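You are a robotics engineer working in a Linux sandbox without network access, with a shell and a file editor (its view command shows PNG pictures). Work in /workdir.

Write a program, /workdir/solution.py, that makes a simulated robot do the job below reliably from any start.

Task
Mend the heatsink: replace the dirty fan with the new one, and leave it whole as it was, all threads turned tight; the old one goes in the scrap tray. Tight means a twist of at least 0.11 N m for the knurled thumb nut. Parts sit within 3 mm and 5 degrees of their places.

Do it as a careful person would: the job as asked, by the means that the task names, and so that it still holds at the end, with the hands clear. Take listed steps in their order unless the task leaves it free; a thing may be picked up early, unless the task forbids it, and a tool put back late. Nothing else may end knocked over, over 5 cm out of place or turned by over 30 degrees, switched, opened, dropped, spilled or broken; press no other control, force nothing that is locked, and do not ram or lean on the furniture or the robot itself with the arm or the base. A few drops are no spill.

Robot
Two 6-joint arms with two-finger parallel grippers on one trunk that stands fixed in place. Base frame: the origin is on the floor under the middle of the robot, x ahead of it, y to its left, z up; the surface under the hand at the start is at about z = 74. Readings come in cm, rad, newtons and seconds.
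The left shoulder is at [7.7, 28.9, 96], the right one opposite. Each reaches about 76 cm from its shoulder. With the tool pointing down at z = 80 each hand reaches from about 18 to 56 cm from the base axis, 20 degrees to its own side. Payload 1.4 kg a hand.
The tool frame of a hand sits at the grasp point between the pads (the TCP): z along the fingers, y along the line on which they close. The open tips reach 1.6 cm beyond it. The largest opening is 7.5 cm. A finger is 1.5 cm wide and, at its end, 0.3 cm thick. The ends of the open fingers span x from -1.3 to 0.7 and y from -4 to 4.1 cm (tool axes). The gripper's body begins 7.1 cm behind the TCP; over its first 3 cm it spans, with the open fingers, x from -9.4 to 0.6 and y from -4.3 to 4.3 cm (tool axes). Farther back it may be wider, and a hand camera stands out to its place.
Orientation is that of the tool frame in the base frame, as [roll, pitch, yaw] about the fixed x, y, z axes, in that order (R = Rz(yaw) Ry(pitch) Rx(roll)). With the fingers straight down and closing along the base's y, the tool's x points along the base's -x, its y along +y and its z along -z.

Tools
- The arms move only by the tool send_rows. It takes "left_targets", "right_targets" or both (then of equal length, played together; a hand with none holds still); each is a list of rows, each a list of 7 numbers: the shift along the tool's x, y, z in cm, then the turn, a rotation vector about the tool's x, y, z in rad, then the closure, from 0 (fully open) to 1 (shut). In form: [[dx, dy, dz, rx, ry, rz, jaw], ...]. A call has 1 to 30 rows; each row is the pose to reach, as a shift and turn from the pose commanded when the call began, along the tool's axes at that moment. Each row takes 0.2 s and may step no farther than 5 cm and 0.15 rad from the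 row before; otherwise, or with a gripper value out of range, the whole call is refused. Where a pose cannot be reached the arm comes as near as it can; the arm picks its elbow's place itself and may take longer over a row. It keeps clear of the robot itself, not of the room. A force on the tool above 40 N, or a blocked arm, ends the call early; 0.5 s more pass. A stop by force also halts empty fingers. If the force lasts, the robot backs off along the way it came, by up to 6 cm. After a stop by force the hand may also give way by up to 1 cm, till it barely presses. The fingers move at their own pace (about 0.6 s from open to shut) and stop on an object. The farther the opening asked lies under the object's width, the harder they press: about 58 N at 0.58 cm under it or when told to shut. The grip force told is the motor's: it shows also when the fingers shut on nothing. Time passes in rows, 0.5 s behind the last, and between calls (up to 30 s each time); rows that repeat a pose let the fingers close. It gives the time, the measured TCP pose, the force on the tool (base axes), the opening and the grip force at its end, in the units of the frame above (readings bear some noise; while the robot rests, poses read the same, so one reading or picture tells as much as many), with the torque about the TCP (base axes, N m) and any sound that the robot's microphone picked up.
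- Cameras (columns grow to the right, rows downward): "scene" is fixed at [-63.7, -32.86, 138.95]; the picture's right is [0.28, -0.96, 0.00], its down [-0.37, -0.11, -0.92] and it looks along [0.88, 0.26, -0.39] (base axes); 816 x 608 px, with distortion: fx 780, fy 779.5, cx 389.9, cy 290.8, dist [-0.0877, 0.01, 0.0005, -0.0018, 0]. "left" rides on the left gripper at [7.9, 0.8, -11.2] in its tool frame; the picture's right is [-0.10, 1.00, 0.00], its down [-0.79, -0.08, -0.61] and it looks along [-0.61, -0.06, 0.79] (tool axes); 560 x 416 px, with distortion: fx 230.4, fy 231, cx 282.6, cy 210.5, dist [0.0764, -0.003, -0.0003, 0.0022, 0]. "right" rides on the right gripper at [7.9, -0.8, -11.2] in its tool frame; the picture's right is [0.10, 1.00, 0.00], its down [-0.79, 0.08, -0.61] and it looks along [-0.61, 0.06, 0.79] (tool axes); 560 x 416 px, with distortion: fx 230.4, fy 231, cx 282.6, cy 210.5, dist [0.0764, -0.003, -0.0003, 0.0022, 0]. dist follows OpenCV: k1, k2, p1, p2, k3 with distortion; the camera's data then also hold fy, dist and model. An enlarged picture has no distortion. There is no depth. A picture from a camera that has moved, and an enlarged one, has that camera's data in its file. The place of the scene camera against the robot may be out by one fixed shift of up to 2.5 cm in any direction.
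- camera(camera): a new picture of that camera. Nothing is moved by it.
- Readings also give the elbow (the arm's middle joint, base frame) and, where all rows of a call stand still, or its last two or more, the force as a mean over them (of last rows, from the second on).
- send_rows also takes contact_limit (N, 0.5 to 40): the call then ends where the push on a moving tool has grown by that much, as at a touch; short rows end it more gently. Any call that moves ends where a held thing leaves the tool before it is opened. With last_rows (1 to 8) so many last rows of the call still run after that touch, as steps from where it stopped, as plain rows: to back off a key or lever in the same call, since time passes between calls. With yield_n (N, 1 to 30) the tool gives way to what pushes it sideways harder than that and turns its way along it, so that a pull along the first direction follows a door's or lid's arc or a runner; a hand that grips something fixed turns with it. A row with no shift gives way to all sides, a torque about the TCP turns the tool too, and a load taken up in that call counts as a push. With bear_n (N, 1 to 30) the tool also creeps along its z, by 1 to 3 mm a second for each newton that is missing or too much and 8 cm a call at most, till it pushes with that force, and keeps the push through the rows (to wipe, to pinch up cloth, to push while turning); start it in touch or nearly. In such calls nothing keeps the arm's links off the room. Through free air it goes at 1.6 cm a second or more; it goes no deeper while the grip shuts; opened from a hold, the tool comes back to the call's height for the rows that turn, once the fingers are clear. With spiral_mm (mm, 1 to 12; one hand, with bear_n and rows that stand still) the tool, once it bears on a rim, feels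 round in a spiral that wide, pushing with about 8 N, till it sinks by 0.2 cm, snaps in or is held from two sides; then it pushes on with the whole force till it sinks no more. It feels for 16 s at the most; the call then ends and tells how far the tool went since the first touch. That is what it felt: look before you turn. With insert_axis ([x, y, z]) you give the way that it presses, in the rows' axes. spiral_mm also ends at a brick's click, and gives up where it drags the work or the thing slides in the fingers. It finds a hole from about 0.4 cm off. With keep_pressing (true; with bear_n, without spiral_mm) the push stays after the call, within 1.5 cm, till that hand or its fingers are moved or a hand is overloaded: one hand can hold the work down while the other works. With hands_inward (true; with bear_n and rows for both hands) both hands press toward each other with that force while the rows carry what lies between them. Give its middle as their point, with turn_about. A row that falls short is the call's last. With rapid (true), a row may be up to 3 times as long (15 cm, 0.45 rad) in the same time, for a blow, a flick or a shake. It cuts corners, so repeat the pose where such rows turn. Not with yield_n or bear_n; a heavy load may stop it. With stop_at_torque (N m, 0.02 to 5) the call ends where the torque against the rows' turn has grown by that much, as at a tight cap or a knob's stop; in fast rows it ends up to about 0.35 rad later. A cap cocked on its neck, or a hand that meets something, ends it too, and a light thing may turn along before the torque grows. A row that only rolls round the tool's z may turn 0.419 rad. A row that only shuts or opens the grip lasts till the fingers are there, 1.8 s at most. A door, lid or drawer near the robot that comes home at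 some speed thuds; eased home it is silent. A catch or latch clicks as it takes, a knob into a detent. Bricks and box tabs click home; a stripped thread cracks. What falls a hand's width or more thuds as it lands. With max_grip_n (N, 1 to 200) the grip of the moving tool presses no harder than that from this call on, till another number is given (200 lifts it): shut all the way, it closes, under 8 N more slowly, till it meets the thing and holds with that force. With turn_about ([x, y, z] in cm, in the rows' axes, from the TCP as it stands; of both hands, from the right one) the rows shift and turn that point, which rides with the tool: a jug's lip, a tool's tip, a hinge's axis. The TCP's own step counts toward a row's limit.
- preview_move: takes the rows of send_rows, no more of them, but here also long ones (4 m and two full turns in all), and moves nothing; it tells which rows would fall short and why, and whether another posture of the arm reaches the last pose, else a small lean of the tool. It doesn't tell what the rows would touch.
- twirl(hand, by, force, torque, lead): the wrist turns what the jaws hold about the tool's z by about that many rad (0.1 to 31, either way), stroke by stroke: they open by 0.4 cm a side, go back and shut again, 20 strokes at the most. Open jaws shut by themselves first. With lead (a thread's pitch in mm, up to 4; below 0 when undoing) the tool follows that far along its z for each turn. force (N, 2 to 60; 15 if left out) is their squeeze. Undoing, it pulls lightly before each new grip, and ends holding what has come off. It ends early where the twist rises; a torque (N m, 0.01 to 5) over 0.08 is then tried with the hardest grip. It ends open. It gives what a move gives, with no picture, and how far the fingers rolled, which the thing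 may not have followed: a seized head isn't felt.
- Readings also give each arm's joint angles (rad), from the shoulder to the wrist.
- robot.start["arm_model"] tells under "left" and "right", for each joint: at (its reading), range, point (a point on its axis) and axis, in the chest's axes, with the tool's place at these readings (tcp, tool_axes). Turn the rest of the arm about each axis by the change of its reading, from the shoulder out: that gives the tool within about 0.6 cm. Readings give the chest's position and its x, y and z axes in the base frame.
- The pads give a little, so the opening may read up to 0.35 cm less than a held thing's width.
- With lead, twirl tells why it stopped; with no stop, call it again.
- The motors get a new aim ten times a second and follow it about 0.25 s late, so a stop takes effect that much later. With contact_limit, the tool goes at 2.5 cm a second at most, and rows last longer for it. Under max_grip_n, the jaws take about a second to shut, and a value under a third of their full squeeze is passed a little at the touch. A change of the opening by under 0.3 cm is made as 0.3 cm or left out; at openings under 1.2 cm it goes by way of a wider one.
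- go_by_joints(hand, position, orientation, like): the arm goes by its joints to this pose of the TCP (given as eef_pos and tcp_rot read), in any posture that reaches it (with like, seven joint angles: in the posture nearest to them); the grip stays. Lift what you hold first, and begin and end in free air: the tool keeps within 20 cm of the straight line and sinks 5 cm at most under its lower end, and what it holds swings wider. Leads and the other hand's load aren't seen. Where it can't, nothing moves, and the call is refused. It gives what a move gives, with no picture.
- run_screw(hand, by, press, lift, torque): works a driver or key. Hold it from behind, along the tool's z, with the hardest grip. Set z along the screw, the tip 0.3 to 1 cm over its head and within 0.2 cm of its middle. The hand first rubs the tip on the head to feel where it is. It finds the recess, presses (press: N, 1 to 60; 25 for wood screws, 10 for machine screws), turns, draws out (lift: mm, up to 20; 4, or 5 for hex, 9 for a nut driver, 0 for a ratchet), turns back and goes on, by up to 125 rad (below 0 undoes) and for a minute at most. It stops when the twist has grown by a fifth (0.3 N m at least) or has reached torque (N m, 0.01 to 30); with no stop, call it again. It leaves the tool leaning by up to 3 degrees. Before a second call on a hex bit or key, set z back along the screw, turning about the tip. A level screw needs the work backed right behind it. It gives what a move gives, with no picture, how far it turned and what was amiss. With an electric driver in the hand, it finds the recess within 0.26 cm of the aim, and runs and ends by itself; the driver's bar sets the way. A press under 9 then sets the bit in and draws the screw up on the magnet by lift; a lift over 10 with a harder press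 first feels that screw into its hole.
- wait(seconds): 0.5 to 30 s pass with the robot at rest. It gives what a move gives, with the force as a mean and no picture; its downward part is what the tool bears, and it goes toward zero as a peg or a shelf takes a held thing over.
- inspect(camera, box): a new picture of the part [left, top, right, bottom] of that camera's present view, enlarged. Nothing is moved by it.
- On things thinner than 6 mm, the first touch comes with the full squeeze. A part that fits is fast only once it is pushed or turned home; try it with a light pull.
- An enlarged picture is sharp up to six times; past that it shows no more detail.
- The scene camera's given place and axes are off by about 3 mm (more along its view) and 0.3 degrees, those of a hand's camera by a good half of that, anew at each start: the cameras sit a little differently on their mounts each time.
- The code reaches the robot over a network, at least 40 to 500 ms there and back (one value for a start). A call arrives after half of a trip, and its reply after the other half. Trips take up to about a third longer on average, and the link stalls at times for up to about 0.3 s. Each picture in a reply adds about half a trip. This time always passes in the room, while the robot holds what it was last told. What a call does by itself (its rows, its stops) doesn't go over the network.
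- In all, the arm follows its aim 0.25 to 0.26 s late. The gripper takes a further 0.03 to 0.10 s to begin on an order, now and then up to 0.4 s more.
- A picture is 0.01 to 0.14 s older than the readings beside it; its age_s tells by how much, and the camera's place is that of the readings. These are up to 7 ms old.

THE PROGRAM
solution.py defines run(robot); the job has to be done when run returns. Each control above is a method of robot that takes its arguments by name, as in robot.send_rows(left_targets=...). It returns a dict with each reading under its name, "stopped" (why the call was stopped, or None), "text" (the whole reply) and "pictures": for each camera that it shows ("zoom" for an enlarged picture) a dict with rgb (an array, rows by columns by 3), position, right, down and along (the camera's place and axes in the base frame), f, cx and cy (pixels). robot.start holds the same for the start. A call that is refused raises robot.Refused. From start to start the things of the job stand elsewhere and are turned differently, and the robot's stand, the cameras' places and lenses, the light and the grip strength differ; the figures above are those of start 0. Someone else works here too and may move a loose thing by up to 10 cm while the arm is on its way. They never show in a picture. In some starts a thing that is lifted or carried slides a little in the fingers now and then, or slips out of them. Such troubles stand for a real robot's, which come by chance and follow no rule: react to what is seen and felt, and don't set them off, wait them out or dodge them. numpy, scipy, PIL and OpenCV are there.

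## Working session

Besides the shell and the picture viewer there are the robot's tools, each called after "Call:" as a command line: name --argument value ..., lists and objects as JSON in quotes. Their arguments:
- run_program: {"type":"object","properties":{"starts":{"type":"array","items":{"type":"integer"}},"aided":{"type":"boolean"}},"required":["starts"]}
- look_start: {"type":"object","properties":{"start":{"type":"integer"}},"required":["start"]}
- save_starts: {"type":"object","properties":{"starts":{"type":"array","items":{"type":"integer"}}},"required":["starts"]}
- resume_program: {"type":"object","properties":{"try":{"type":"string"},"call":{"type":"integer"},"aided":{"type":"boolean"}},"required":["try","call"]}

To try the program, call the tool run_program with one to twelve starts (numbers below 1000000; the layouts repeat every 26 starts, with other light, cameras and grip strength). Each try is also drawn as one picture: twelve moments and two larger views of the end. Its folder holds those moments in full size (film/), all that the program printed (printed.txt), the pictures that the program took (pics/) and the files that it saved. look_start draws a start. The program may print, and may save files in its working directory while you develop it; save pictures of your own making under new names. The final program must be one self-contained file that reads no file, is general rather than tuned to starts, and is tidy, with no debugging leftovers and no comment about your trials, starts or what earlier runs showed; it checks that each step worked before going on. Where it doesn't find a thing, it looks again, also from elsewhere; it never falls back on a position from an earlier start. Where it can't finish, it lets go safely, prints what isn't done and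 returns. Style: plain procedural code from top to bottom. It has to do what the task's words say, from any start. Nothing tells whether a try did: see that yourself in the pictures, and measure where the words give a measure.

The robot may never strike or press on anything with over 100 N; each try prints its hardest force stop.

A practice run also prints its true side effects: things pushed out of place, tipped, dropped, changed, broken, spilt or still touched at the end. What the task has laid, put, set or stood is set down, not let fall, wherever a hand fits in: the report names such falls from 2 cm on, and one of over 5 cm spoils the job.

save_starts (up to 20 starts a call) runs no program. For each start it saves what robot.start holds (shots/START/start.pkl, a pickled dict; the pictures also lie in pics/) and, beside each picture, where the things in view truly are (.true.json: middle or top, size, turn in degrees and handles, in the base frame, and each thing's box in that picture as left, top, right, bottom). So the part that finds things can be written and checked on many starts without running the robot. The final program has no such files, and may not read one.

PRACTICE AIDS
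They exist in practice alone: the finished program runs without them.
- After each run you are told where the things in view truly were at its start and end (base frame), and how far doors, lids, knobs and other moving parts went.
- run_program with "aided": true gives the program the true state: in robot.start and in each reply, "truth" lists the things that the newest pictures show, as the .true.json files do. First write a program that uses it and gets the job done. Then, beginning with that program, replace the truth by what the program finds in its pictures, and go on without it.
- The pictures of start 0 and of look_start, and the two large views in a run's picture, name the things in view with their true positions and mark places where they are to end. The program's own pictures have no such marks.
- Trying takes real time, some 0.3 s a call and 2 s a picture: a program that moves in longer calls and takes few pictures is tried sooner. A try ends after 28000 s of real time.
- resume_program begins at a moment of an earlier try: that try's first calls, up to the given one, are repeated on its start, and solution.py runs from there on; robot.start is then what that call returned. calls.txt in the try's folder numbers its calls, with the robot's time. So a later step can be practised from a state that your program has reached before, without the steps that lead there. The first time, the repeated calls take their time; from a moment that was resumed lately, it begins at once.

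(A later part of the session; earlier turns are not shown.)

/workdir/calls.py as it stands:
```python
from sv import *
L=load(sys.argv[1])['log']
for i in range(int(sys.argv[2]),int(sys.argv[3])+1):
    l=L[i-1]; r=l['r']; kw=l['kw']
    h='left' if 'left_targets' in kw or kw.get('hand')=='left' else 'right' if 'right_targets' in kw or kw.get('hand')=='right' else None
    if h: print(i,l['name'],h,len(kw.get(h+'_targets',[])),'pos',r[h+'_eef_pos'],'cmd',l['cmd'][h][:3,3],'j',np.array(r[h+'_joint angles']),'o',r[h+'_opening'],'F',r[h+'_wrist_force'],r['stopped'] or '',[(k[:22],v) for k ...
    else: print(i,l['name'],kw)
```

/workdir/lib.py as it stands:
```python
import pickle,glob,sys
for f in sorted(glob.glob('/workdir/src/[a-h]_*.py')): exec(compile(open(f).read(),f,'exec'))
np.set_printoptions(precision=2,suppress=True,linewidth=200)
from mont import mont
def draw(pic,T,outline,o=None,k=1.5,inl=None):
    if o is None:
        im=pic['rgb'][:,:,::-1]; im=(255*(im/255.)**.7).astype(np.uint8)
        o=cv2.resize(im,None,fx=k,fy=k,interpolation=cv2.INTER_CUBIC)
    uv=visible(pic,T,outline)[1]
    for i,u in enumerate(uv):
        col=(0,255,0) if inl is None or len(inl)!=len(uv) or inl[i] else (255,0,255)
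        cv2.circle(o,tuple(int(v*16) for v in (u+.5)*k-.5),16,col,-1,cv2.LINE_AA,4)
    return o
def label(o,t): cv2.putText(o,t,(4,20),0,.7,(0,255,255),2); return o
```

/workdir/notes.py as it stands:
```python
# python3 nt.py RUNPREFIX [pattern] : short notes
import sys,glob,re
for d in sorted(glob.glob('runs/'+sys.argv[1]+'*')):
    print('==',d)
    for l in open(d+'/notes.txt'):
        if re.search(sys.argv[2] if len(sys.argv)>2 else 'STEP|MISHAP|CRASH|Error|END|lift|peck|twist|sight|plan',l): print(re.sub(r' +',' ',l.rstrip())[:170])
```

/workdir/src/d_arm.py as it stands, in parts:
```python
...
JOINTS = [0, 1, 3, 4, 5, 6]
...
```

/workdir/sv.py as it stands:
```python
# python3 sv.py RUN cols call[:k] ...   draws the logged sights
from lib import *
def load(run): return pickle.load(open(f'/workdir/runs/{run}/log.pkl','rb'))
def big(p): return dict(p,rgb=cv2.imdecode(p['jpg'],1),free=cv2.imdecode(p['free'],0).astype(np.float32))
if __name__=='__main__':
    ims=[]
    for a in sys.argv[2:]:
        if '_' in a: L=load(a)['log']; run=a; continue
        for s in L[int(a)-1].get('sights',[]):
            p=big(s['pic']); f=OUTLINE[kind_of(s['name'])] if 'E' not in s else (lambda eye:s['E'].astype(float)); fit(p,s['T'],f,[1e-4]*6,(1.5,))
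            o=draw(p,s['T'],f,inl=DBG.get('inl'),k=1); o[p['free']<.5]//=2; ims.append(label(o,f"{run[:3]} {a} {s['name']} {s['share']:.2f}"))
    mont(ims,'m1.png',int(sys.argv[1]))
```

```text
truly, at the start (base frame, cm): new fan middle [21.6, -22.0, 75.2], turned 116.0 degrees; dust filter middle [41.7, -12.0, 82.6], turned -135.0 degrees; wire guard middle [41.7, -12.0, 83.4], turned -135.0 degrees; knurled thumb nut middle [41.7, -8.5, 84.1], turned -135.0 degrees; knurled thumb nut middle [41.7, -15.5, 84.1], turned -135.0 degrees; dirty fan middle [41.7, -12.0, 81.0], turned -135.0 degrees; cool scrap top [53.4, 2.5, 74.4], turned -135.0 degrees; ribbed parts rest middle [37.1, -30.0, 74.6], turned -135.0 degrees; brown parts box lid flap middle [24.1, -34.6, 74.1], turned to 0.0 degrees (shut 90.0, open 0.0); copper heatsink middle [41.7, -12.0, 78.9], turned -135.0 degrees; brown parts box lid middle [17.5, -41.2, 74.1], turned to 0.0 degrees (shut 90.0, open 0.0); brown parts box right lid wing middle [25.3, -48.5, 74.1], turned to 0.0 degrees (shut 90.0, open 0.0); scrap tray middle [53.4, 2.5, 75.7], turned -135.0 degrees; leaflet middle [66.5, -17.1, 87.3], turned -131.0 degrees
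truly, at the end (base frame, cm): new fan middle [41.7, -12.1, 81.0], turned -135.0 degrees; dust filter middle [41.8, -12.0, 82.6], turned -135.0 degrees; wire guard middle [41.7, -12.1, 83.4], turned -135.0 degrees; knurled thumb nut middle [41.7, -8.5, 84.1], turned 178.0 degrees; knurled thumb nut middle [41.7, -15.6, 84.1], turned 151.0 degrees; dirty fan middle [53.4, 2.5, 75.6], turned -135.0 degrees; cool scrap top [53.4, 2.5, 74.4], turned -135.0 degrees; brown parts box lid flap middle [24.1, -34.6, 74.1], turned to 0.0 degrees (shut 90.0, open 0.0); ribbed parts rest middle [37.1, -30.0, 74.6], turned -135.0 degrees; brown parts box lid middle [17.5, -41.2, 74.1], turned to 0.0 degrees (shut 90.0, open 0.0); brown parts box right lid wing middle [25.3, -48.5, 74.1], turned to 0.0 degrees (shut 90.0, open 0.0); door middle [40.4, 68.7, 99.9], turned to 0.0 degrees (shut 0.0, open 100.0); brown parts box right back ear middle [18.9, -56.3, 74.1], turned to 0.0 degrees (shut 90.0, open 0.0); door lever middle [60.8, 48.3, 102.1], turned to -0.0 degrees (shut 0.0, open 40.0); copper heatsink middle [41.7, -12.0, 78.9], turned -135.0 degrees
truly, parts that move: brown parts box lid flap turns from 90 (shut) to 0 (open) degrees: 0 at the start, 0 to 0 on the way, 0 at the end; brown parts box lid turns from 90 (shut) to 0 (open) degrees: 0 at the start, 0 to 0 on the way, 0 at the end; brown parts box right lid wing turns from 90 (shut) to 0 (open) degrees: 0 at the start, 0 to 0 on the way, 0 at the end; brown parts box left lid wing turns from 90 (shut) to 0 (open) degrees: 0 at the start, 0 to 0 on the way, 0 at the end; brown parts box back wall turns from 90 (shut) to 0 (open) degrees: -0 at the start, -0 to -0 on the way, -0 at the end; brown parts box right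 back ear turns from 90 (shut) to 0 (open) degrees: 0 at the start, 0 to 0 on the way, 0 at the end; door turns from 0 (shut) to 100 (open) degrees: 0 at the start, 0 to 0 on the way, 0 at the end; door lever turns from 0 (shut) to 40 (open) degrees: -0 at the start, -0 to -0 on the way, -0 at the end
Trying again: the new fan does not go onto the studs
Trying again: the second nut does not show on its stud
Trying again: the second nut does not show on its stud
Trying again: the second nut does not show on its stud
Trying again: the second nut does not show on its stud
Trying again: the second nut does not show on its stud
Trying again: the second nut does not show on its stud
Giving up: the second nut does not show on its stud. Not done: tighten the second nut.

start 126: the program ran to its end; ended at 764 s after 395 calls; force stops 0; side effects: cool fan is still touched; picture: runs/029_start126/film.png
truly, at the start (base frame, cm): new fan middle [25.2, -4.7, 75.2], turned 52.0 degrees; dust filter middle [45.3, 5.7, 82.6], turned -135.0 degrees; wire guard middle [45.3, 5.7, 83.4], turned -135.0 degrees; knurled thumb nut middle [45.3, 9.2, 84.1], turned -135.0 degrees; knurled thumb nut middle [45.3, 2.1, 84.1], turned -135.0 degrees; dirty fan middle [45.3, 5.7, 81.0], turned -135.0 degrees; cool scrap top [56.9, 20.2, 74.4], turned -135.0 degrees; brown parts box lid flap middle [27.6, -17.0, 74.1], turned to 0.0 degrees (shut 90.0, open 0.0); ribbed parts rest middle [40.7, -12.4, 74.6], turned -135.0 degrees; copper heatsink middle [45.3, 5.7, 78.9], turned -135.0 degrees; brown parts box left lid wing middle [13.7, -15.8, 74.1], turned to 0.0 degrees (shut 90.0, open 0.0); brown parts box lid middle [21.0, -23.5, 74.1], turned to 0.0 degrees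 (shut 90.0, open 0.0); brown parts box right lid wing middle [28.8, -30.8, 74.1], turned to 0.0 degrees (shut 90.0, open 0.0); scrap tray middle [56.9, 20.2, 75.7], turned -135.0 degrees; brown parts box back wall middle [14.2, -30.4, 74.1], turned to -0.0 degrees (shut 90.0, open 0.0); brown parts box right back ear middle [22.4, -38.7, 74.1], turned to 0.0 degrees (shut 90.0, open 0.0)
truly, at the end (base frame, cm): new fan middle [24.0, 0.7, 89.2], turned 48.0 degrees; dust filter middle [43.6, -14.6, 75.5], turned -135.0 degrees; wire guard middle [38.0, -8.9, 75.5], turned -135.0 degrees; knurled thumb nut middle [30.0, 4.7, 75.0], turned 146.0 degrees; knurled thumb nut middle [33.0, -0.4, 75.0], turned 148.0 degrees; dirty fan middle [56.9, 20.1, 75.6], turned -135.0 degrees; cool scrap top [56.9, 20.2, 74.4], turned -135.0 degrees; brown parts box lid flap middle [27.6, -17.0, 74.1], turned to 0.0 degrees (shut 90.0, open 0.0); brown parts box left lid wing middle [13.7, -15.8, 74.1], turned to 0.0 degrees (shut 90.0, open 0.0); copper heatsink middle [45.3, 5.7, 78.9], turned -135.0 degrees; ribbed parts rest middle [40.7, -12.4, 74.6], turned -135.0 degrees; brown parts box right back ear middle [22.4, -38.7, 74.1], turned to 0.0 degrees (shut 90.0, open 0.0); brown parts box right lid wing middle [28.8, -30.8, 74.1], turned to 0.0 degrees (shut 90.0, open 0.0); brown parts box lid middle [21.0, -23.5, 74.1], turned to 0.0 degrees (shut 90.0, open 0.0); leaflet middle [30.7, -61.1, 87.3], turned -135.0 degrees; brown parts box back wall middle [14.2, -30.4, 74.1], turned to -0.0 degrees (shut 90.0, open 0.0)
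truly, parts that move: brown parts box lid flap turns from 90 (shut) to 0 (open) degrees: 0 at the start, 0 to 0 on the way, 0 at the end; brown parts box left lid wing turns from 90 (shut) to 0 (open) degrees: 0 at the start, 0 to 0 on the way, 0 at the end; brown parts box lid turns from 90 (shut) to 0 (open) degrees: 0 at the start, 0 to 0 on the way, 0 at the end; brown parts box right lid wing turns from 90 (shut) to 0 (open) degrees: 0 at the start, 0 to 0 on the way, 0 at the end; brown parts box back wall turns from 90 (shut) to 0 (open) degrees: -0 at the start, -0 to -0 on the way, -0 at the end; brown parts box right back ear turns from 90 (shut) to 0 (open) degrees: 0 at the start, 0 to 0 on the way, 0 at the end; brown parts box right side turns from 90 (shut) to 0 (open) degrees: 0 at the start, 0 to 0 on the way, 0 at the end
Trying again: the rest is not where it was
Trying again: the rest is not where it was
Trying again: left hand out of reach, approached as far as the arm can
Trying again: stopped in row 4 (left hand): the held thing left the tool; the commanded pose is now the measured one
Trying again: the new fan is not where it was
Trying again: left hand out of reach, approached as far as the arm can
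Trying again: right hand out of reach, approached as far as the arm can
Trying again: no arm can take the new fan there
Giving up: no arm can take the new fan there. Not done: mount the new fan, mount the filter, mount the guard, tighten the first nut, tighten the second nut.
Trying again: no arm can take the new fan there
Trying again: no arm can take the new fan there
Trying again: no arm can take the new fan there
Trying again: no arm can take the new fan there
Trying again: no arm can take the new fan there
Trying again: no arm can take the new fan there
The left hand could not withdraw: no arm can take the new fan there.

start 129: the program ran to its end; ended at 794 s after 424 calls; force stops 0; side effects: none; picture: runs/029_start129/film.png
truly, at the start (base frame, cm): new fan middle [20.6, -14.1, 75.2], turned 1.0 degrees; dust filter middle [41.7, -4.9, 82.6], turned -135.0 degrees; wire guard middle [41.7, -4.9, 83.4], turned -135.0 degrees; knurled thumb nut middle [41.7, -1.4, 84.1], turned -135.0 degrees; knurled thumb nut middle [41.7, -8.5, 84.1], turned -135.0 degrees; dirty fan middle [41.7, -4.9, 81.0], turned -135.0 degrees; cool scrap top [53.4, 9.5, 74.4], turned -135.0 degrees; ribbed parts rest middle [37.1, -23.0, 74.6], turned -135.0 degrees; brown parts box lid flap middle [24.0, -27.6, 74.1], turned to 0.0 degrees (shut 90.0, open 0.0); copper heatsink middle [41.7, -4.9, 78.9], turned -135.0 degrees; scrap tray middle [53.4, 9.5, 75.7], turned -135.0 degrees; brown parts box lid middle [17.5, -34.1, 74.1], turned to 0.0 degrees (shut 90.0, open 0.0); brown parts box right lid wing middle [25.3, -41.4, 74.1], turned to 0.0 degrees (shut 90.0, open 0.0); leaflet middle [67.2, -29.2, 87.3], turned -136.0 degrees
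truly, at the end (base frame, cm): new fan middle [20.6, -14.1, 75.2], turned 1.0 degrees; dust filter middle [40.3, -25.6, 78.0], turned -45.0 degrees; wire guard middle [34.5, -20.1, 75.4], turned -135.0 degrees; knurled thumb nut middle [26.9, -6.1, 75.0], turned 149.0 degrees; knurled thumb nut middle [28.4, -11.8, 75.0], turned -168.0 degrees; dirty fan middle [39.8, -25.5, 76.4], turned -148.0 degrees; cool scrap top [53.4, 9.5, 74.4], turned -135.0 degrees; brown parts box right lid wing middle [25.3, -41.4, 74.1], turned to 0.0 degrees (shut 90.0, open 0.0); brown parts box lid middle [17.5, -34.1, 74.1], turned to 0.0 degrees (shut 90.0, open 0.0); brown parts box lid flap middle [24.0, -27.6, 74.1], turned to 0.0 degrees (shut 90.0, open 0.0); brown parts box right back ear middle [18.9, -49.3, 74.1], turned to 0.0 degrees (shut 90.0, open 0.0); brown parts box back wall middle [10.6, -41.0, 74.1], turned to -0.0 degrees (shut 90.0, open 0.0); ribbed parts rest middle [37.2, -23.0, 74.6], turned -135.0 degrees; brown parts box right side middle [11.7, -56.5, 74.1], turned to 0.0 degrees (shut 90.0, open 0.0); brown parts box middle [3.4, -48.2, 74.1], turned -45.0 degrees; door lever middle [60.9, 55.4, 102.1], turned to -0.0 degrees (shut 0.0, open 40.0)
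truly, parts that move: brown parts box lid flap turns from 90 (shut) to 0 (open) degrees: 0 at the start, 0 to 0 on the way, 0 at the end; brown parts box lid turns from 90 (shut) to 0 (open) degrees: 0 at the start, 0 to 0 on the way, 0 at the end; brown parts box right lid wing turns from 90 (shut) to 0 (open) degrees: 0 at the start, 0 to 0 on the way, 0 at the end; brown parts box right front ear turns from 90 (shut) to 0 (open) degrees: -0 at the start, -0 to -0 on the way, -0 at the end; brown parts box right back ear turns from 90 (shut) to 0 (open) degrees: 0 at the start, 0 to 0 on the way, 0 at the end; brown parts box back wall turns from 90 (shut) to 0 (open) degrees: -0 at the start, -0 to -0 on the way, -0 at the end; brown parts box left lid wing turns from 90 (shut) to 0 (open) degrees: 0 at the start, 0 to 0 on the way, 0 at the end; door lever turns from 0 (shut) to 40 (open) degrees: -0 at the start, -0 to -0 on the way, -0 at the end
Trying again: the filter is not where it was
Trying again: the rest is not where it was
Trying again: the filter is not where it was
Trying again: the filter is not where it was
Trying again: the filter is not where it was
Trying again: the filter is not where it was
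Giving up: the filter is not where it was. Not done: lay the filter aside, scrap the dirty fan, mount the new fan, mount the filter, mount the guard, tighten the first nut, tighten the second nut.

start 106: the program ran to its end; ended at 530 s after 264 calls; force stops 0; side effects: none; picture: runs/029_start106/film.png
truly, at the start (base frame, cm): new fan middle [32.8, 0.5, 75.2], turned 69.0 degrees; dust filter middle [48.8, 9.2, 82.6], turned -135.0 degrees; wire guard middle [48.8, 9.2, 83.4], turned -135.0 degrees; knurled thumb nut middle [48.8, 12.7, 84.1], turned -135.0 degrees; knurled thumb nut middle [48.8, 5.7, 84.1], turned -135.0 degrees; dirty fan middle [48.8, 9.2, 81.0], turned -135.0 degrees; cool scrap top [60.5, 23.7, 74.4], turned -135.0 degrees; brown parts box lid flap middle [31.1, -13.4, 74.1], turned to 0.0 degrees (shut 90.0, open 0.0); brown parts box left lid wing middle [17.3, -12.2, 74.1], turned to 0.0 degrees (shut 90.0, open 0.0); brown parts box lid middle [24.6, -20.0, 74.1], turned to 0.0 degrees (shut 90.0, open 0.0); ribbed parts rest middle [44.2, -8.8, 74.6], turned -135.0 degrees; copper heatsink middle [48.8, 9.2, 78.9], turned -135.0 degrees; brown parts box right lid wing middle [32.3, -27.3, 74.1], turned to 0.0 degrees (shut 90.0, open 0.0); brown parts box back wall middle [17.7, -26.8, 74.1], turned to -0.0 degrees (shut 90.0, open 0.0); scrap tray middle [60.5, 23.7, 75.7], turned -135.0 degrees; brown parts box right back ear middle [26.0, -35.1, 74.1], turned to 0.0 degrees (shut 90.0, open 0.0)
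truly, at the end (base frame, cm): new fan middle [32.8, 0.5, 75.2], turned 69.0 degrees; dust filter middle [48.8, 9.2, 82.6], turned -135.0 degrees; wire guard middle [48.8, 9.2, 83.4], turned -135.0 degrees; knurled thumb nut middle [34.1, 9.8, 75.0], turned 149.0 degrees; knurled thumb nut middle [41.9, 18.8, 75.0], turned -165.0 degrees; dirty fan middle [48.8, 9.2, 81.0], turned -135.0 degrees; cool scrap top [60.5, 23.7, 74.4], turned -135.0 degrees; brown parts box right back ear middle [26.0, -35.1, 74.1], turned to 0.0 degrees (shut 90.0, open 0.0); leaflet middle [34.2, -57.5, 87.3], turned -135.0 degrees; brown parts box right side middle [18.8, -42.3, 74.1], turned to 0.0 degrees (shut 90.0, open 0.0); brown parts box right lid wing middle [32.3, -27.3, 74.1], turned to 0.0 degrees (shut 90.0, open 0.0); brown parts box back wall middle [17.7, -26.8, 74.1], turned to -0.0 degrees (shut 90.0, open 0.0); brown parts box middle [10.5, -34.1, 74.1], turned -45.0 degrees; brown parts box lid middle [24.6, -20.0, 74.1], turned to 0.0 degrees (shut 90.0, open 0.0); brown parts box lid flap middle [31.1, -13.4, 74.1], turned to 0.0 degrees (shut 90.0, open 0.0); brown parts box left lid wing middle [17.3, -12.2, 74.1], turned to 0.0 degrees (shut 90.0, open 0.0)
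truly, parts that move: brown parts box lid flap turns from 90 (shut) to 0 (open) degrees: 0 at the start, 0 to 0 on the way, 0 at the end; brown parts box left lid wing turns from 90 (shut) to 0 (open) degrees: 0 at the start, 0 to 0 on the way, 0 at the end; brown parts box lid turns from 90 (shut) to 0 (open) degrees: 0 at the start, 0 to 0 on the way, 0 at the end; brown parts box right lid wing turns from 90 (shut) to 0 (open) degrees: 0 at the start, 0 to 0 on the way, 0 at the end; brown parts box back wall turns from 90 (shut) to 0 (open) degrees: -0 at the start, -0 to -0 on the way, -0 at the end; brown parts box right back ear turns from 90 (shut) to 0 (open) degrees: 0 at the start, 0 to 0 on the way, 0 at the end; brown parts box right side turns from 90 (shut) to 0 (open) degrees: 0 at the start, 0 to 0 on the way, 0 at the end
Trying again: left hand out of reach, approached as far as the arm can
Trying again: left hand out of reach, approached as far as the arm can
Trying again: left hand out of reach, approached as far as the arm can
Trying again: left hand out of reach, approached as far as the arm can
Trying again: left hand out of reach, approached as far as the arm can
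Trying again: left hand out of reach, approached as far as the arm can
Giving up: left hand out of reach, approached as far as the arm can. Not done: take off the second nut, lay the guard aside, lay the filter aside, scrap the dirty fan, mount the new fan, mount the filter, mount the guard, tighten the first nut, tighten the second nut.
```

```bash
cd /workdir; python3 notes.py 029 'MISHAP|CRASH' | awk '{k=$0; sub(/^\[[0-9]+\] /,"",k); if(k!=p) print; p=k}' | sed 's/, approached as far as the arm can//' | cut -c1-130; python3 calls.py 029_start106 231 241 | cut -c1-290
```

```text
== runs/029_start104
[314] MISHAP the new fan is not where it was @ mount fetch locate
[350] MISHAP left hand out of reach @ mount find hunt look_at travel go send
[387] MISHAP right hand out of reach @ mount find hunt look_at travel go send
[494] MISHAP left hand out of reach @ mount find hunt look_at travel go send
== runs/029_start106
[218] MISHAP left hand out of reach @ take_off_nut unscrew swing_back send
[220] MISHAP left hand out of reach @ recover send
[250] MISHAP left hand out of reach @ take_off_nut unscrew move send
[252] MISHAP left hand out of reach @ recover send
== runs/029_start108
[461] MISHAP the filter does not go onto the studs @ mount peck
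[741] MISHAP the second nut does not show on its stud @ put_on_nut tighten reach_nut nut_rise
== runs/029_start110
[583] MISHAP the second nut has not taken the thread @ put_on_nut start_nut
== runs/029_start115
[287] MISHAP the heatsink is not where it was @ lay fetch use see_sink
== runs/029_start119
[268] MISHAP the filter is not where it was @ lay locate
[339] MISHAP the filter is not where it was @ lay fetch locate
[359] MISHAP the filter is not where it was @ lay locate
== runs/029_start120
[272] MISHAP the rest is not where it was @ lay locate
[578] MISHAP the second nut is not where it was @ put_on_nut start_nut fetch locate
[587] MISHAP no arm can take the second nut there @ put_on_nut start_nut fetch choose choose
== runs/029_start122
[418] MISHAP the new fan does not go onto the studs @ mount peck
[814] MISHAP the second nut does not show on its stud @ put_on_nut tighten reach_nut nut_rise
[877] MISHAP the second nut does not show on its stud @ put_on_nut tighten nut_rise
== runs/029_start126
[249] MISHAP the rest is not where it was @ lay locate
[319] MISHAP left hand out of reach @ mount fetch move send
[333] MISHAP stopped in row 4 (left hand): the held thing left the tool; the commanded pose is now the measured one @ mount peck t
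[342] MISHAP the new fan is not where it was @ mount fetch locate
[352] MISHAP left hand out of reach @ mount fetch move send
[369] MISHAP right hand out of reach @ mount fetch move send
[384] MISHAP no arm can take the new fan there @ mount lay fetch choose choose
[386] MISHAP no arm can take the new fan there @ lay fetch choose choose
== runs/029_start129
[292] MISHAP the filter is not where it was @ lay locate
[308] MISHAP the rest is not where it was @ lay locate
[339] MISHAP the filter is not where it was @ lay locate
231 send_rows left 5 pos [49.04, 6.48, 86.54] cmd [49.09  6.59 88.91] j [ 0.5   1.08  0.    0.63  1.51  1.31 -1.72] o 3.57 F [-0.9, -1.1, -0.2]  
232 inspect {'camera': 'left', 'box': [49, 0, 392, 170]}
233 send_rows left 2 pos [49.06, 6.51, 86.32] cmd [49.    6.38 86.28] j [ 0.5   1.07  0.    0.65  1.5   1.31 -1.72] o 3.57 F [0.6, -0.4, 0.0]  
234 send_rows left 1 pos [48.97, 6.51, 86.31] cmd [49.06  6.39 86.02] j [ 0.5   1.08  0.    0.64  1.51  1.31 -1.72] o 1.63 F [-1.9, 0.9, 0.1]  
235 send_rows left 26 pos [48.97, 6.01, 86.31] cmd [49.06  6.39 86.02] j [0.49 1.07 0.   0.65 1.5  1.77 1.76] o 1.63 F [-6.2, 3.0, 0.3]  
236 inspect {'camera': 'left', 'box': [206, 0, 430, 212]}
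237 send_rows left 6 pos [48.99, 5.84, 86.49] cmd [49.15  5.93 85.96] j [0.49 1.09 0.   0.6  1.53 1.77 1.77] o 1.63 F [10.2, -5.4, -1.4]  
238 inspect {'camera': 'left', 'box': [206, 0, 427, 213]}
239 send_rows left 4 pos [48.99, 5.98, 86.34] cmd [49.1   5.93 87.16] j [0.49 1.07 0.   0.65 1.5  1.77 1.77] o 1.63 F [3.0, -2.1, 2.2]  
240 send_rows left 1 pos [48.98, 5.99, 86.33] cmd [49.11  5.92 86.06] j [0.49 1.07 0.   0.65 1.5  1.77 1.77] o 3.65 F [2.0, -1.0, 0.1]  
241 send_rows left 28 pos [49.13, 6.57, 87.46] cmd [49.11  5.92 86.06] j [ 0.5   1.07  0.    0.62  1.53  1.31 -1.72] o 3.65 F [7.0, -4.4, 1.6]  
```

```bash
cd /workdir; cat > oor.py <<'E'
from sv import *
for run in sys.argv[1:]:
    L=load(run)['log']; print('==',run)
    for i,l in enumerate(L):
        r=l['r']
        for k,v in r.items():
            if 'out of reach' in k:
                h=k.split()[0]; print(i+1,h,r[h+'_eef_pos'],np.array(r[h+'_joint angles'])[JOINTS],len(l['kw'][h+'_targets']),v[:120])
E
python3 oor.py 029_start106 029_start104 029_start126; python3 notes.py 029_start126 'plan|sight|MISH|STEP' | sed -n '/mount the new/,$p' | head -22| cut -c1-120; python3 notes.py 029_start104 'plan|sight|MISH|STEP|hunt' | sed -n '/mount the new/,$p' | head -8;  python3 sv.py 3 029_start104 314 029_start115 287 029_start119 257 268 029_start120 272 578 029_start108 741 029_start122 814 029_start126 249
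```

```text
== 029_start106
218 left [48.94, 5.95, 86.94] [0.49 1.07 0.63 1.52 1.76 1.77] 28 row 2 (row 2: joint 4 at its end (1 is at the shoulder); short by 0.5 cm and 0.0 rad)
220 left [48.82, 6.0, 87.37] [0.49 1.07 0.61 1.54 1.77 1.77] 7 row 3 (row 3: joint 4 at its end (1 is at the shoulder); short by 0.5 cm and 0.0 rad)
222 left [48.6, 6.08, 88.27] [0.49 1.03 0.65 1.53 1.77 1.77] 7 row 3 (row 3: joint 4 at its end (1 is at the shoulder); short by 0.5 cm and 0.0 rad)
224 left [48.44, 6.19, 89.08] [0.49 1.01 0.66 1.54 1.77 1.77] 7 row 3 (row 3: joint 4 at its end (1 is at the shoulder); short by 0.5 cm and 0.0 rad)
250 left [48.98, 6.02, 86.97] [0.49 1.08 0.6  1.54 1.77 1.77] 3 row 3 (row 3: joint 4 at its end (1 is at the shoulder); short by 0.4 cm and 0.0 rad)
252 left [48.73, 6.18, 87.83] [0.49 1.04 0.65 1.52 1.77 1.77] 7 row 3 (row 3: joint 4 at its end (1 is at the shoulder); short by 0.6 cm and 0.0 rad)
254 left [48.59, 6.28, 88.35] [0.49 1.03 0.65 1.53 1.77 1.77] 7 row 3 (row 3: joint 4 at its end (1 is at the shoulder); short by 0.6 cm and 0.0 rad)
== 029_start104
350 left [4.79, 4.68, 92.2] [1.61 0.07 1.98 1.04 1.58 0.05] 9 row 4 (row 4: the arm would meet the robot's body; short by 1.5 cm and 0.035 rad)
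387 right [4.41, -3.79, 94.57] [1.61 0.08 1.87 1.13 1.56 0.13] 30 row 28 (row 28: the arm would meet the robot's body; short by 1.4 cm and 0.052 rad)
424 right [0.37, 1.97, 93.49] [1.65 0.27 1.7  1.11 1.56 0.78] 3 row 2 (row 2: the arm would meet the robot's body; short by 0.4 cm and 0.0 rad)
460 right [7.35, -7.47, 95.49] [ 1.57 -0.07  1.99  1.17  1.56 -0.37] 30 row 25 (row 25: the arm would meet the robot's body; short by 1.8 cm and 0.105 rad)
494 left [5.88, 5.86, 92.25] [ 1.6   0.02  2.03  1.03  1.58 -0.12] 10 row 3 (row 3: the arm would meet the robot's body; short by 1.1 cm and 0.122 rad)
529 left [3.9, 3.87, 92.07] [1.59 0.08 1.97 1.03 1.58 0.41] 9 row 5 (row 5: the arm would meet the robot's body; short by 1.7 cm and 0.087 rad)
== 029_start126
319 left [24.35, -6.36, 80.39] [ 1.09  0.56  1.82  0.55  1.3  -1.13] 8 row 4 (row 4: the arm would meet the robot's body; short by 0.5 cm and 0.0 rad)
352 left [23.46, -0.75, 80.05] [ 0.97  0.4   2.11  0.44  1.14 -1.31] 8 row 5 (row 5: the arm would meet the robot's body; short by 0.7 cm and 0.0 rad)
369 right [24.22, 0.95, 78.41] [ 0.95  0.52  1.99  0.55  1.12 -1.41] 8 row 8 (row 8: the arm would meet the robot's body; short by 0.3 cm and 0.0 rad)
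[312] STEP mount the new fan 742 None
[312] plan new fan 3.56 left tilt 16 turn -102 goal [0. 0. 5.8] 0
[316] sight new fan 0.90 [-1.67 -3.15 3.59 -0.95 0.41 -0.37]
[316] plan new fan 1.36 left tilt 16 turn 77 goal [0. 0. 5.8] 0
[318] sight new fan 0.91 [ 0.17 -0.02 0.47 -0.05 -0.05 0.01]
[319] MISHAP left hand out of reach, approached as far as the arm can @ mount fetch move send
[321] plan new fan 4.10 left tilt 10 turn -102 goal [0. 0. 5.8] 0
[325] sight new fan 0.89 [ 1.07 -0.11 -0.09 -0.3 -0.15 0.13]
[327] sight new fan 0.87 [-0.3 0.09 -0.06 -0.05 0.07 -0.07]
[333] MISHAP stopped in row 4 (left hand): the held thing left the tool; the commanded pose is now the measured one @ mo
[340] plan new fan 0.86 left tilt 0 turn -12 goal [0. 0. 5.8] 0
[342] sight new fan 0.04 [ 0.61 -1.04 0.28 0.43 0.54 2.56]
[342] MISHAP the new fan is not where it was @ mount fetch locate
[347] plan new fan 2.57 left tilt 10 turn 77 goal [0. 0. 5.8] 0
[349] sight new fan 0.87 [ 2.69 -2.28 0.85 -1.65 -1.73 0.1 ]
[349] plan new fan 1.94 left tilt 24 turn 78 goal [0. 0. 5.8] 0
[351] sight new fan 0.90 [ 0.13 0.05 -0.08 0.3 -0.14 -0.06]
[352] MISHAP left hand out of reach, approached as far as the arm can @ mount fetch move send
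[354] plan new fan 21.97 right tilt 24 turn 2 goal [0. 0. 5.8] 90
[368] sight new fan 0.87 [-0.61 5.59 -2.17 1.21 0.05 0.03]
[369] MISHAP right hand out of reach, approached as far as the arm can @ mount fetch move send
[371] plan new fan 21.97 left tilt 10 turn 77 goal [0. 0. 5.8] -90
[310] STEP mount the new fan 733 None
[310] plan new fan 2.44 left tilt 10 turn 90 goal [0. 0. 5.8] 0
[314] sight new fan 0.01 [-0.41 -1.29 0.03 0.06 -0.02 0.51]
[314] MISHAP the new fan is not where it was @ mount fetch locate
[321] hunt new fan 0.00 [18.93 -9.87 74.5 ] 0
[323] hunt new fan 0.00 [29.93 -9.87 74.5 ] 0
[327] hunt new fan 0.00 [24.43 -0.35 74.5 ] 0
[329] hunt new fan 0.00 [13.43 -0.35 74.5 ] 0
```

View /workdir/m1.png

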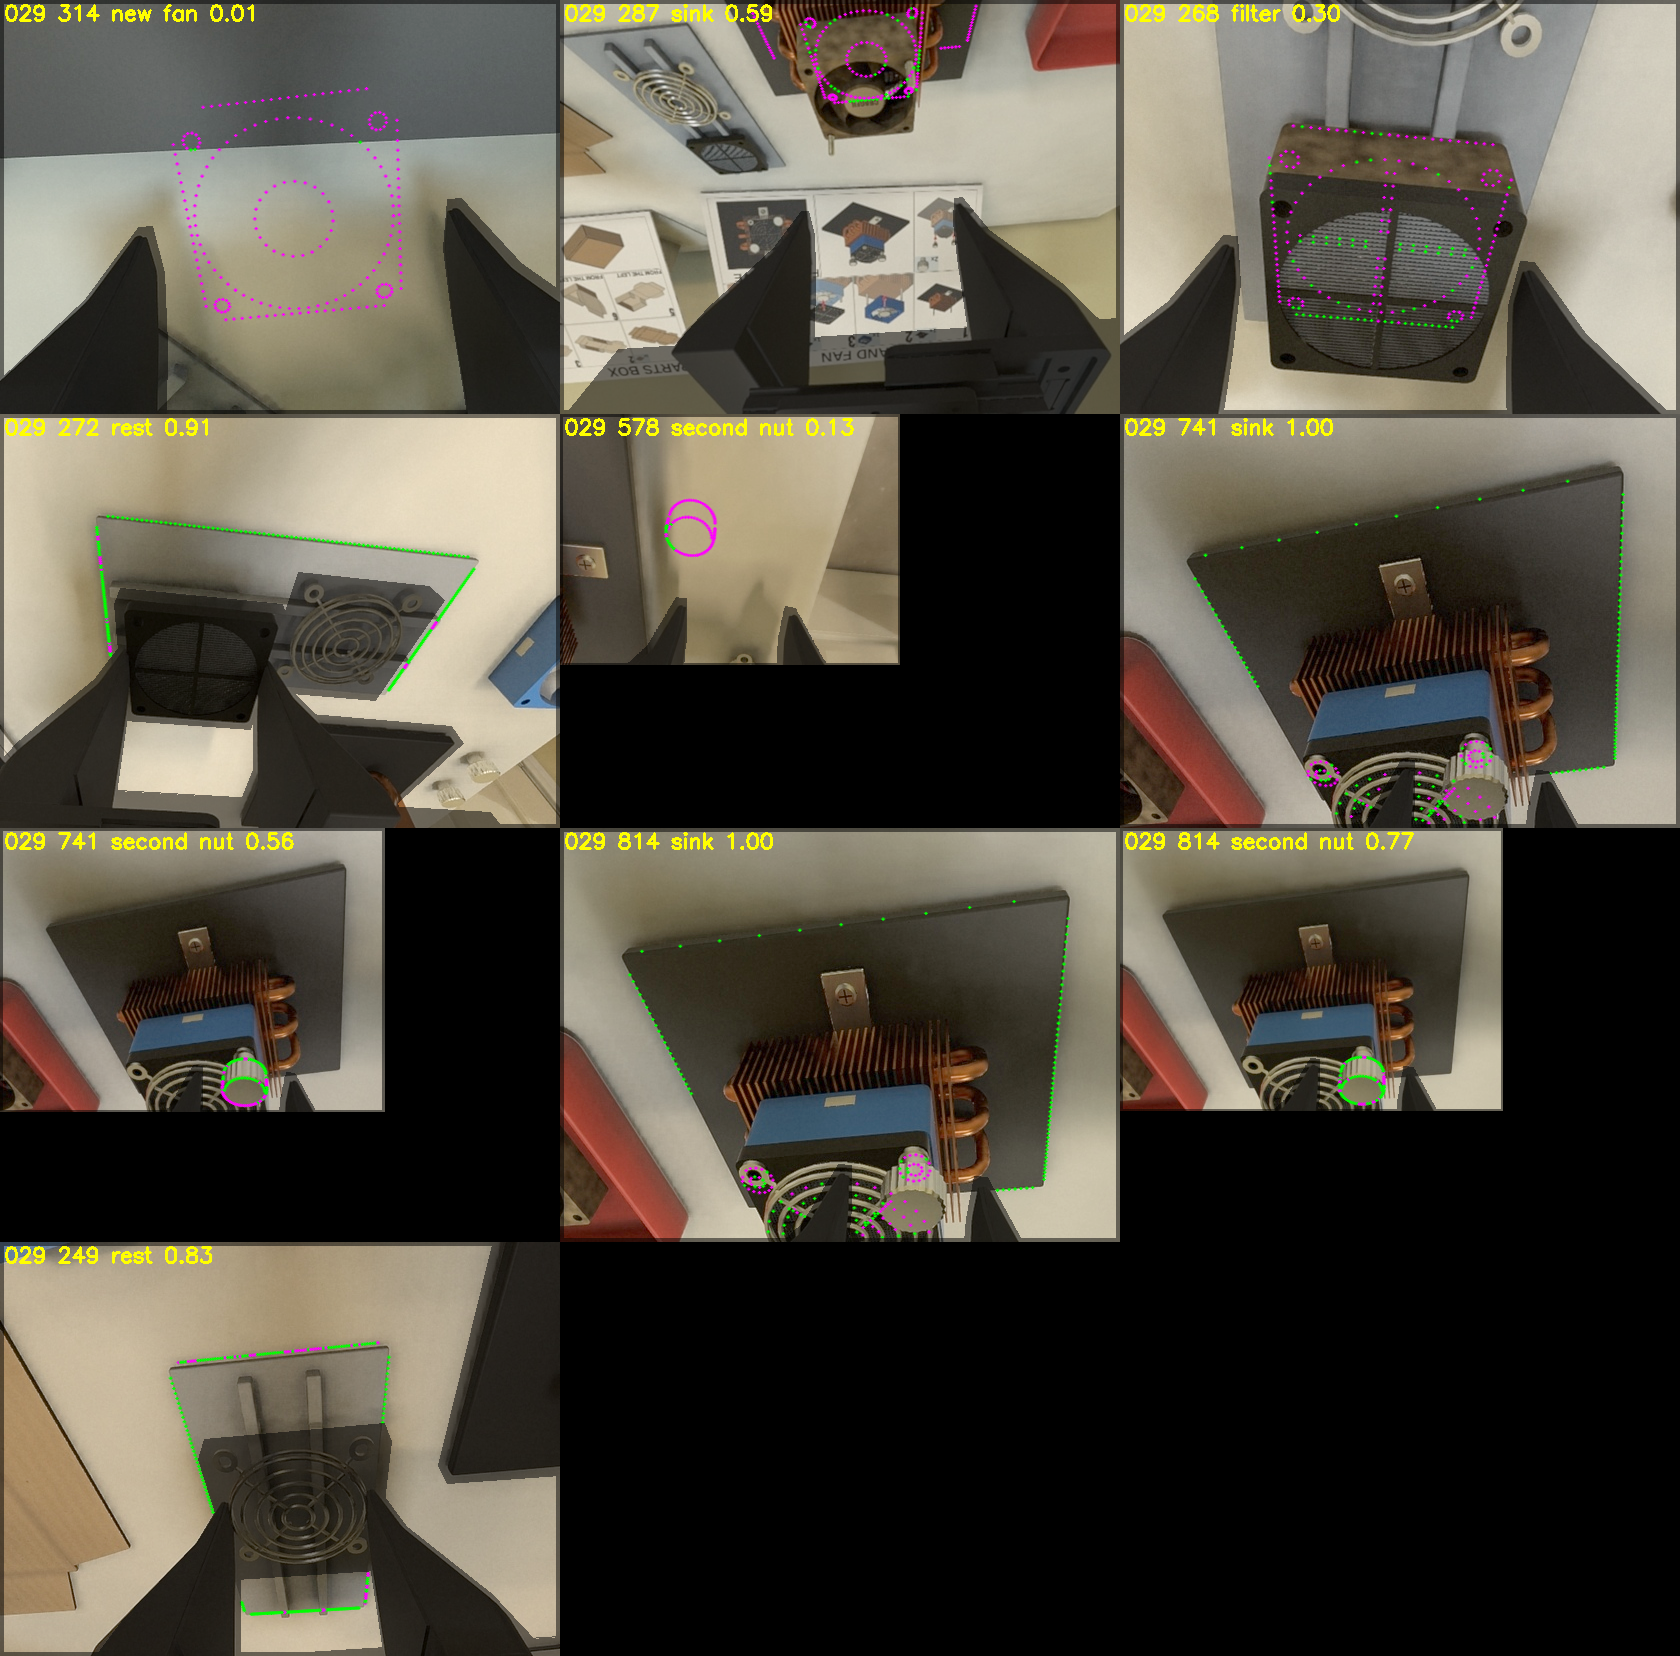

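```bash
cd /workdir; python3 notes.py 029_start104 'hunt n' | head -24 | cut -c1-60 | paste - - ; python3 sv.py 5 029_start104 321 323 327 329 331 333 335 337 339 341 343 345 347 349; python3 - <<'E'
import cv2
im=cv2.imread('/workdir/m1.png'); cv2.imwrite('/workdir/m1.png',cv2.resize(im,None,fx=.6,fy=.6,interpolation=cv2.INTER_AREA))
E
```

```text
== runs/029_start104	[321] hunt new fan 0.00 [18.93 -9.87 74.5 ] 0
[323] hunt new fan 0.00 [29.93 -9.87 74.5 ] 0	[327] hunt new fan 0.00 [24.43 -0.35 74.5 ] 0
[329] hunt new fan 0.00 [13.43 -0.35 74.5 ] 0	[331] hunt new fan 0.00 [ 7.93 -9.87 74.5 ] 0
[335] hunt new fan 0.00 [ 13.43 -19.4 74.5 ] 0	[337] hunt new fan 0.00 [ 24.43 -19.4 74.5 ] 0
[339] hunt new fan 0.00 [40.93 -9.87 74.5 ] 0	[343] hunt new fan 0.00 [37.98 1.13 74.5 ] 0
[345] hunt new fan 0.00 [29.93 9.18 74.5 ] 0	[347] hunt new fan 0.00 [18.93 12.13 74.5 ] 0
[349] hunt new fan 0.00 [ 7.93 9.18 74.5 ] 0	[356] hunt new fan 0.00 [18.93 -9.87 74.5 ] 0
[358] hunt new fan 0.00 [29.93 -9.87 74.5 ] 0	[362] hunt new fan 0.00 [24.43 -0.35 74.5 ] 0
[364] hunt new fan 0.00 [13.43 -0.35 74.5 ] 0	[366] hunt new fan 0.00 [ 7.93 -9.87 74.5 ] 0
[370] hunt new fan 0.00 [ 13.43 -19.4 74.5 ] 0	[372] hunt new fan 0.00 [ 24.43 -19.4 74.5 ] 0
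[374] hunt new fan 0.00 [40.93 -9.87 74.5 ] 0	[378] hunt new fan 0.00 [37.98 1.13 74.5 ] 0
[380] hunt new fan 0.00 [29.93 9.18 74.5 ] 0	[382] hunt new fan 0.00 [18.93 12.13 74.5 ] 0
```

View /workdir/m1.png

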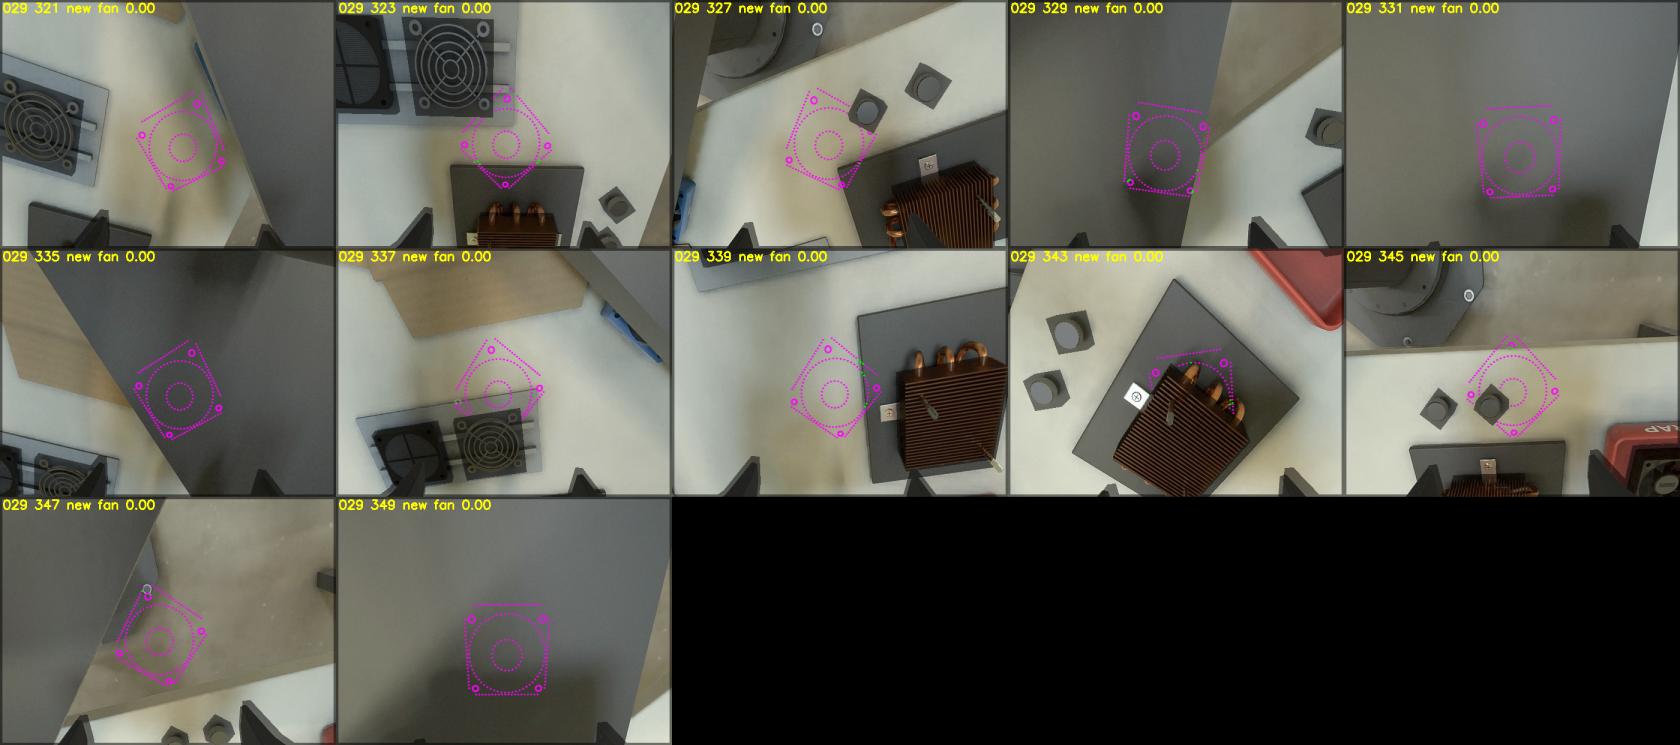

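```bash
cd /workdir; python3 notes.py 029_start108 . | sed -n '/tighten the second/,$p' | head -32 | cut -c1-120;  python3 notes.py 029_start122 . | sed -n '/tighten the second/,$p' | head -30 | cut -c1-120; python3 notes.py 029_start120 . | sed -n '/tighten the second/,$p' | head -10 | cut -c1-120; python3 notes.py 029_start120 'nut' | head -12 | cut -c1-120
```

```text
[652] STEP tighten the second nut 1432 1350.20
[652] plan second nut 0.39 right tilt 12 turn -18 goal [-2.5 -2.5 9.15] 90
[655] sight second nut 0.76 [-2. 0.38 -0.51 -0.05 0.09 -0. ]
[657] sight second nut 0.82 [-0.58 0.1 0.25 0. 0. -0. ]
[665] learn right [-1.26 1.68 -0.35 -0.08 -0.65 0.02] 24.23
[666] sight second nut held 0.59 [-0.64 -0.06 -0.49 -0.08 -0.16 -0. ]
[674] peck [ 2. -1.01 -0.77] [-0.03 -0.66 0.29] hover [ 0.98 -0.05 0.34]
[677] sight second nut held 0.54 [-0.07 0.81 0.35 0.15 -0.16 -0. ]
[679] learn right [-0.28 1.18 -0.46 0.07 -0.19 0.05] 19.69
[685] peck [ 1.06 -1.72 -2.72] [ 0.4 -0.34 0.23] hover [ 1.69 -1.85 -0.66]
[687] peck [ 0.06 -0.82 -2.95] [ 1.36 -1.76 -178.71] hover [ 1.69 -1.85 -0.66]
[694] learn right [ 0.11 -0.05 0.42 -0.87 -0.2 -0.01] 68.35
[698] stroke [ 0.28 -0.07 0.95] 0.77 -0.04 0.07
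[702] learn right [-0.45 -0.86 -0.29 -0.77 -0.53 0. ] 31.43
[705] stroke [ 0.14 -0.03 0.04] 0.77 0.01 0.09
[709] learn right [-0.13 -0.47 -0.31 -0.8 -0.47 0.08] 31.50
[713] stroke [ 0.06 -0.01 -0.52] 0.60 -0.02 0.04
[717] learn right [ 0.17 -0.94 -0.44 -0.82 -0.43 0.01] 30.27
[720] stroke [-0.09 0.02 -1.15] 0.64 -0.02 0.03
[724] learn right [ 0.34 -0.81 -0.53 -0.77 -0.38 0.03] 25.68
[727] stroke [-0.23 0.05 -1.5 ] 0.56 0.00 0.05
[731] learn right [ 0.39 -1.33 -0.38 -0.61 -0.37 -0.13] 18.89
[737] stroke [-0.1 0.02 -1.86] 0.56 0.01 0.06
[741] learn right [ 0.47 -1.71 -0.55 -0.58 -0.33 -0.14] 16.77
[741] MISHAP the second nut does not show on its stud @ put_on_nut tighten reach_nut nut_rise
[749] learn right [-0.2 -0.69 -0.58 0.48 -0.29 -0.16] 18.77
[751] learn right [ 0.91 -0.54 0.08 -0.77 -0.04 -0.03] 47.27
[755] stroke [ 0.21 -0.05 -1.22] 0.83 0.00 0.08
[759] learn right [-1.07 -0.18 -0.37 -0.5 -0.35 0.13] 15.34
[759] MISHAP the second nut does not show on its stud @ put_on_nut tighten reach_nut nut_rise
[766] learn right [-0.73 0.16 -0.58 0.45 -0.37 -0.1 ] 18.43
[768] learn right [ 0.33 -0.27 0.38 -0.41 -0.1 0.03] 15.63
[662] STEP tighten the second nut 1403 1260.30
[662] plan second nut 0.47 right tilt 12 turn -22 goal [-2.5 -2.5 9.15] 0
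[665] sight second nut 0.72 [-1.84 0.25 -0.85 -0.12 0.1 0. ]
[667] sight second nut 0.82 [-0. -0.82 0.37 -0.04 0. 0. ]
[673] learn right [-0.81 0.54 -1. -0.39 -0.62 -0.13] 25.17
[674] sight second nut held 0.67 [-0.41 0.42 -0.78 0.09 0.08 -0. ]
[676] learn right [-0.7 1.38 -0.12 0.32 -0.28 0.07] 24.37
[682] peck [ 1.78 0.38 -0.47] [-0.24 0.04 -0.23] hover [-0.74 1.2 -1.19]
[685] sight second nut held 0.63 [ 1.24 0.33 0.54 -0.08 -0.03 -0. ]
[691] peck [-0.84 -0.9 -0.67] [ 0.48 -0.62 -0.08] hover [ 0.41 -0.18 -0.19]
[693] learn right [-0.08 -0.86 0.47 -0.54 -0.02 -0.08] 17.21
[694] sight second nut held 0.71 [-0.84 -0.87 0.13 0.03 0.09 -0. ]
[696] learn right [ 0.1 1.06 -0.62 0.23 -0.17 0.02] 18.63
[701] peck [0.36 1.47 0.32] [-0.09 0.31 0.05] hover [-0.48 1.34 -0.05]
[704] sight second nut held 0.69 [-0.26 0.71 -0.32 0.04 0.07 -0. ]
[712] peck [-0.39 -2.03 -0.34] [ 0.13 -0.14 0.31] hover [ 1.35 -3.14 -0.51]
[715] sight second nut held 0.65 [ 0.43 -0.24 0.05 0.03 -0.06 -0. ]
[723] peck [ 0.54 0.27 -0.11] [-0.26 -0.2 0.06] hover [-1.1 0.02 -1.12]
[726] sight second nut held 0.60 [-0.36 0.64 -0.23 0. -0.06 -0. ]
[728] learn right [-0.54 1.34 -0.8 0.28 -0.12 0.11] 31.39
[734] peck [ 1.91 -1.04 -2.38] [ 0.03 -0.26 -0. ] hover [ 1.28 -0.89 -1.67]
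[736] peck [ 0.26 0.29 -3.88] [ 0.89 -1.86 -178.29] hover [ 1.28 -0.89 -1.67]
[743] learn right [ 0.52 0.08 0.11 -0.79 -0.08 -0.05] 52.44
[746] stroke [ 0.26 -0.04 1.36] 0.78 0.04 0.06
[750] learn right [ 0.47 -0.88 0.52 -0.13 0.59 0.12] 17.37
[753] stroke [-1.45 0.24 4.34] 0.74 -0.03 0.06
[761] stroke [ 0.66 -0.09 1.93] 0.80 -0.01 0.07
[765] learn right [-1.15 0.52 -0.56 -0.56 -0.27 0.11] 15.42
[768] stroke [-0.12 0.02 0.1 ] 0.77 -0.03 0.03
[772] learn right [-1.18 0.51 -0.45 -0.59 -0.3 0.21] 18.39
[575] STEP tighten the second nut 1225 1062.20
[575] plan second nut 0.32 right tilt 12 turn 6 goal [-2.5 -2.5 9.15] 135
[578] sight second nut 0.13 [ 4.26 -20.47 -0.04 0.02 0. -0. ]
[578] MISHAP the second nut is not where it was @ put_on_nut start_nut fetch locate
[585] hunt second nut 0.41 [33.57 1.67 74.52] 0
[587] hunt second nut 0.46 [41.27 -0.41 74.56] 0
[587] MISHAP no arm can take the second nut there @ put_on_nut start_nut fetch choose choose
[588] MISHAP no arm can take the second nut there @ put_on_nut start_nut fetch choose choose
[589] MISHAP no arm can take the second nut there @ put_on_nut start_nut fetch choose choose
[590] MISHAP no arm can take the second nut there @ put_on_nut start_nut fetch choose choose
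== runs/029_start120
[20] STEP take off the first nut 25 None
[122] plan first nut 0.15 right tilt 12 turn 22 goal [26. 2. 74.] 180
[125] sight first nut held 0.79 [-0.86 0.73 -0.48 -0.11 -0.1 -0. ]
[129] sight first nut 0.89 [ 0.87 -0.6 0.56 -0. 0.03 -0. ]
[129] STEP take off the second nut 325 None
[224] plan second nut 0.11 right tilt 12 turn 17 goal [29. 5. 74.] 180
[227] sight second nut held 0.65 [-0.6 -0.12 0.08 -0.01 -0.29 -0. ]
[231] sight second nut 0.80 [-0.66 -0. 0.27 -0. 0.04 -0. ]
[440] STEP tighten the first nut 916 None
[440] plan first nut 0.42 right tilt 12 turn 0 goal [2.5 2.5 9.15] 90
[443] sight first nut 0.78 [-0.13 0.04 -0.31 -0.01 0.03 -0. ]
```

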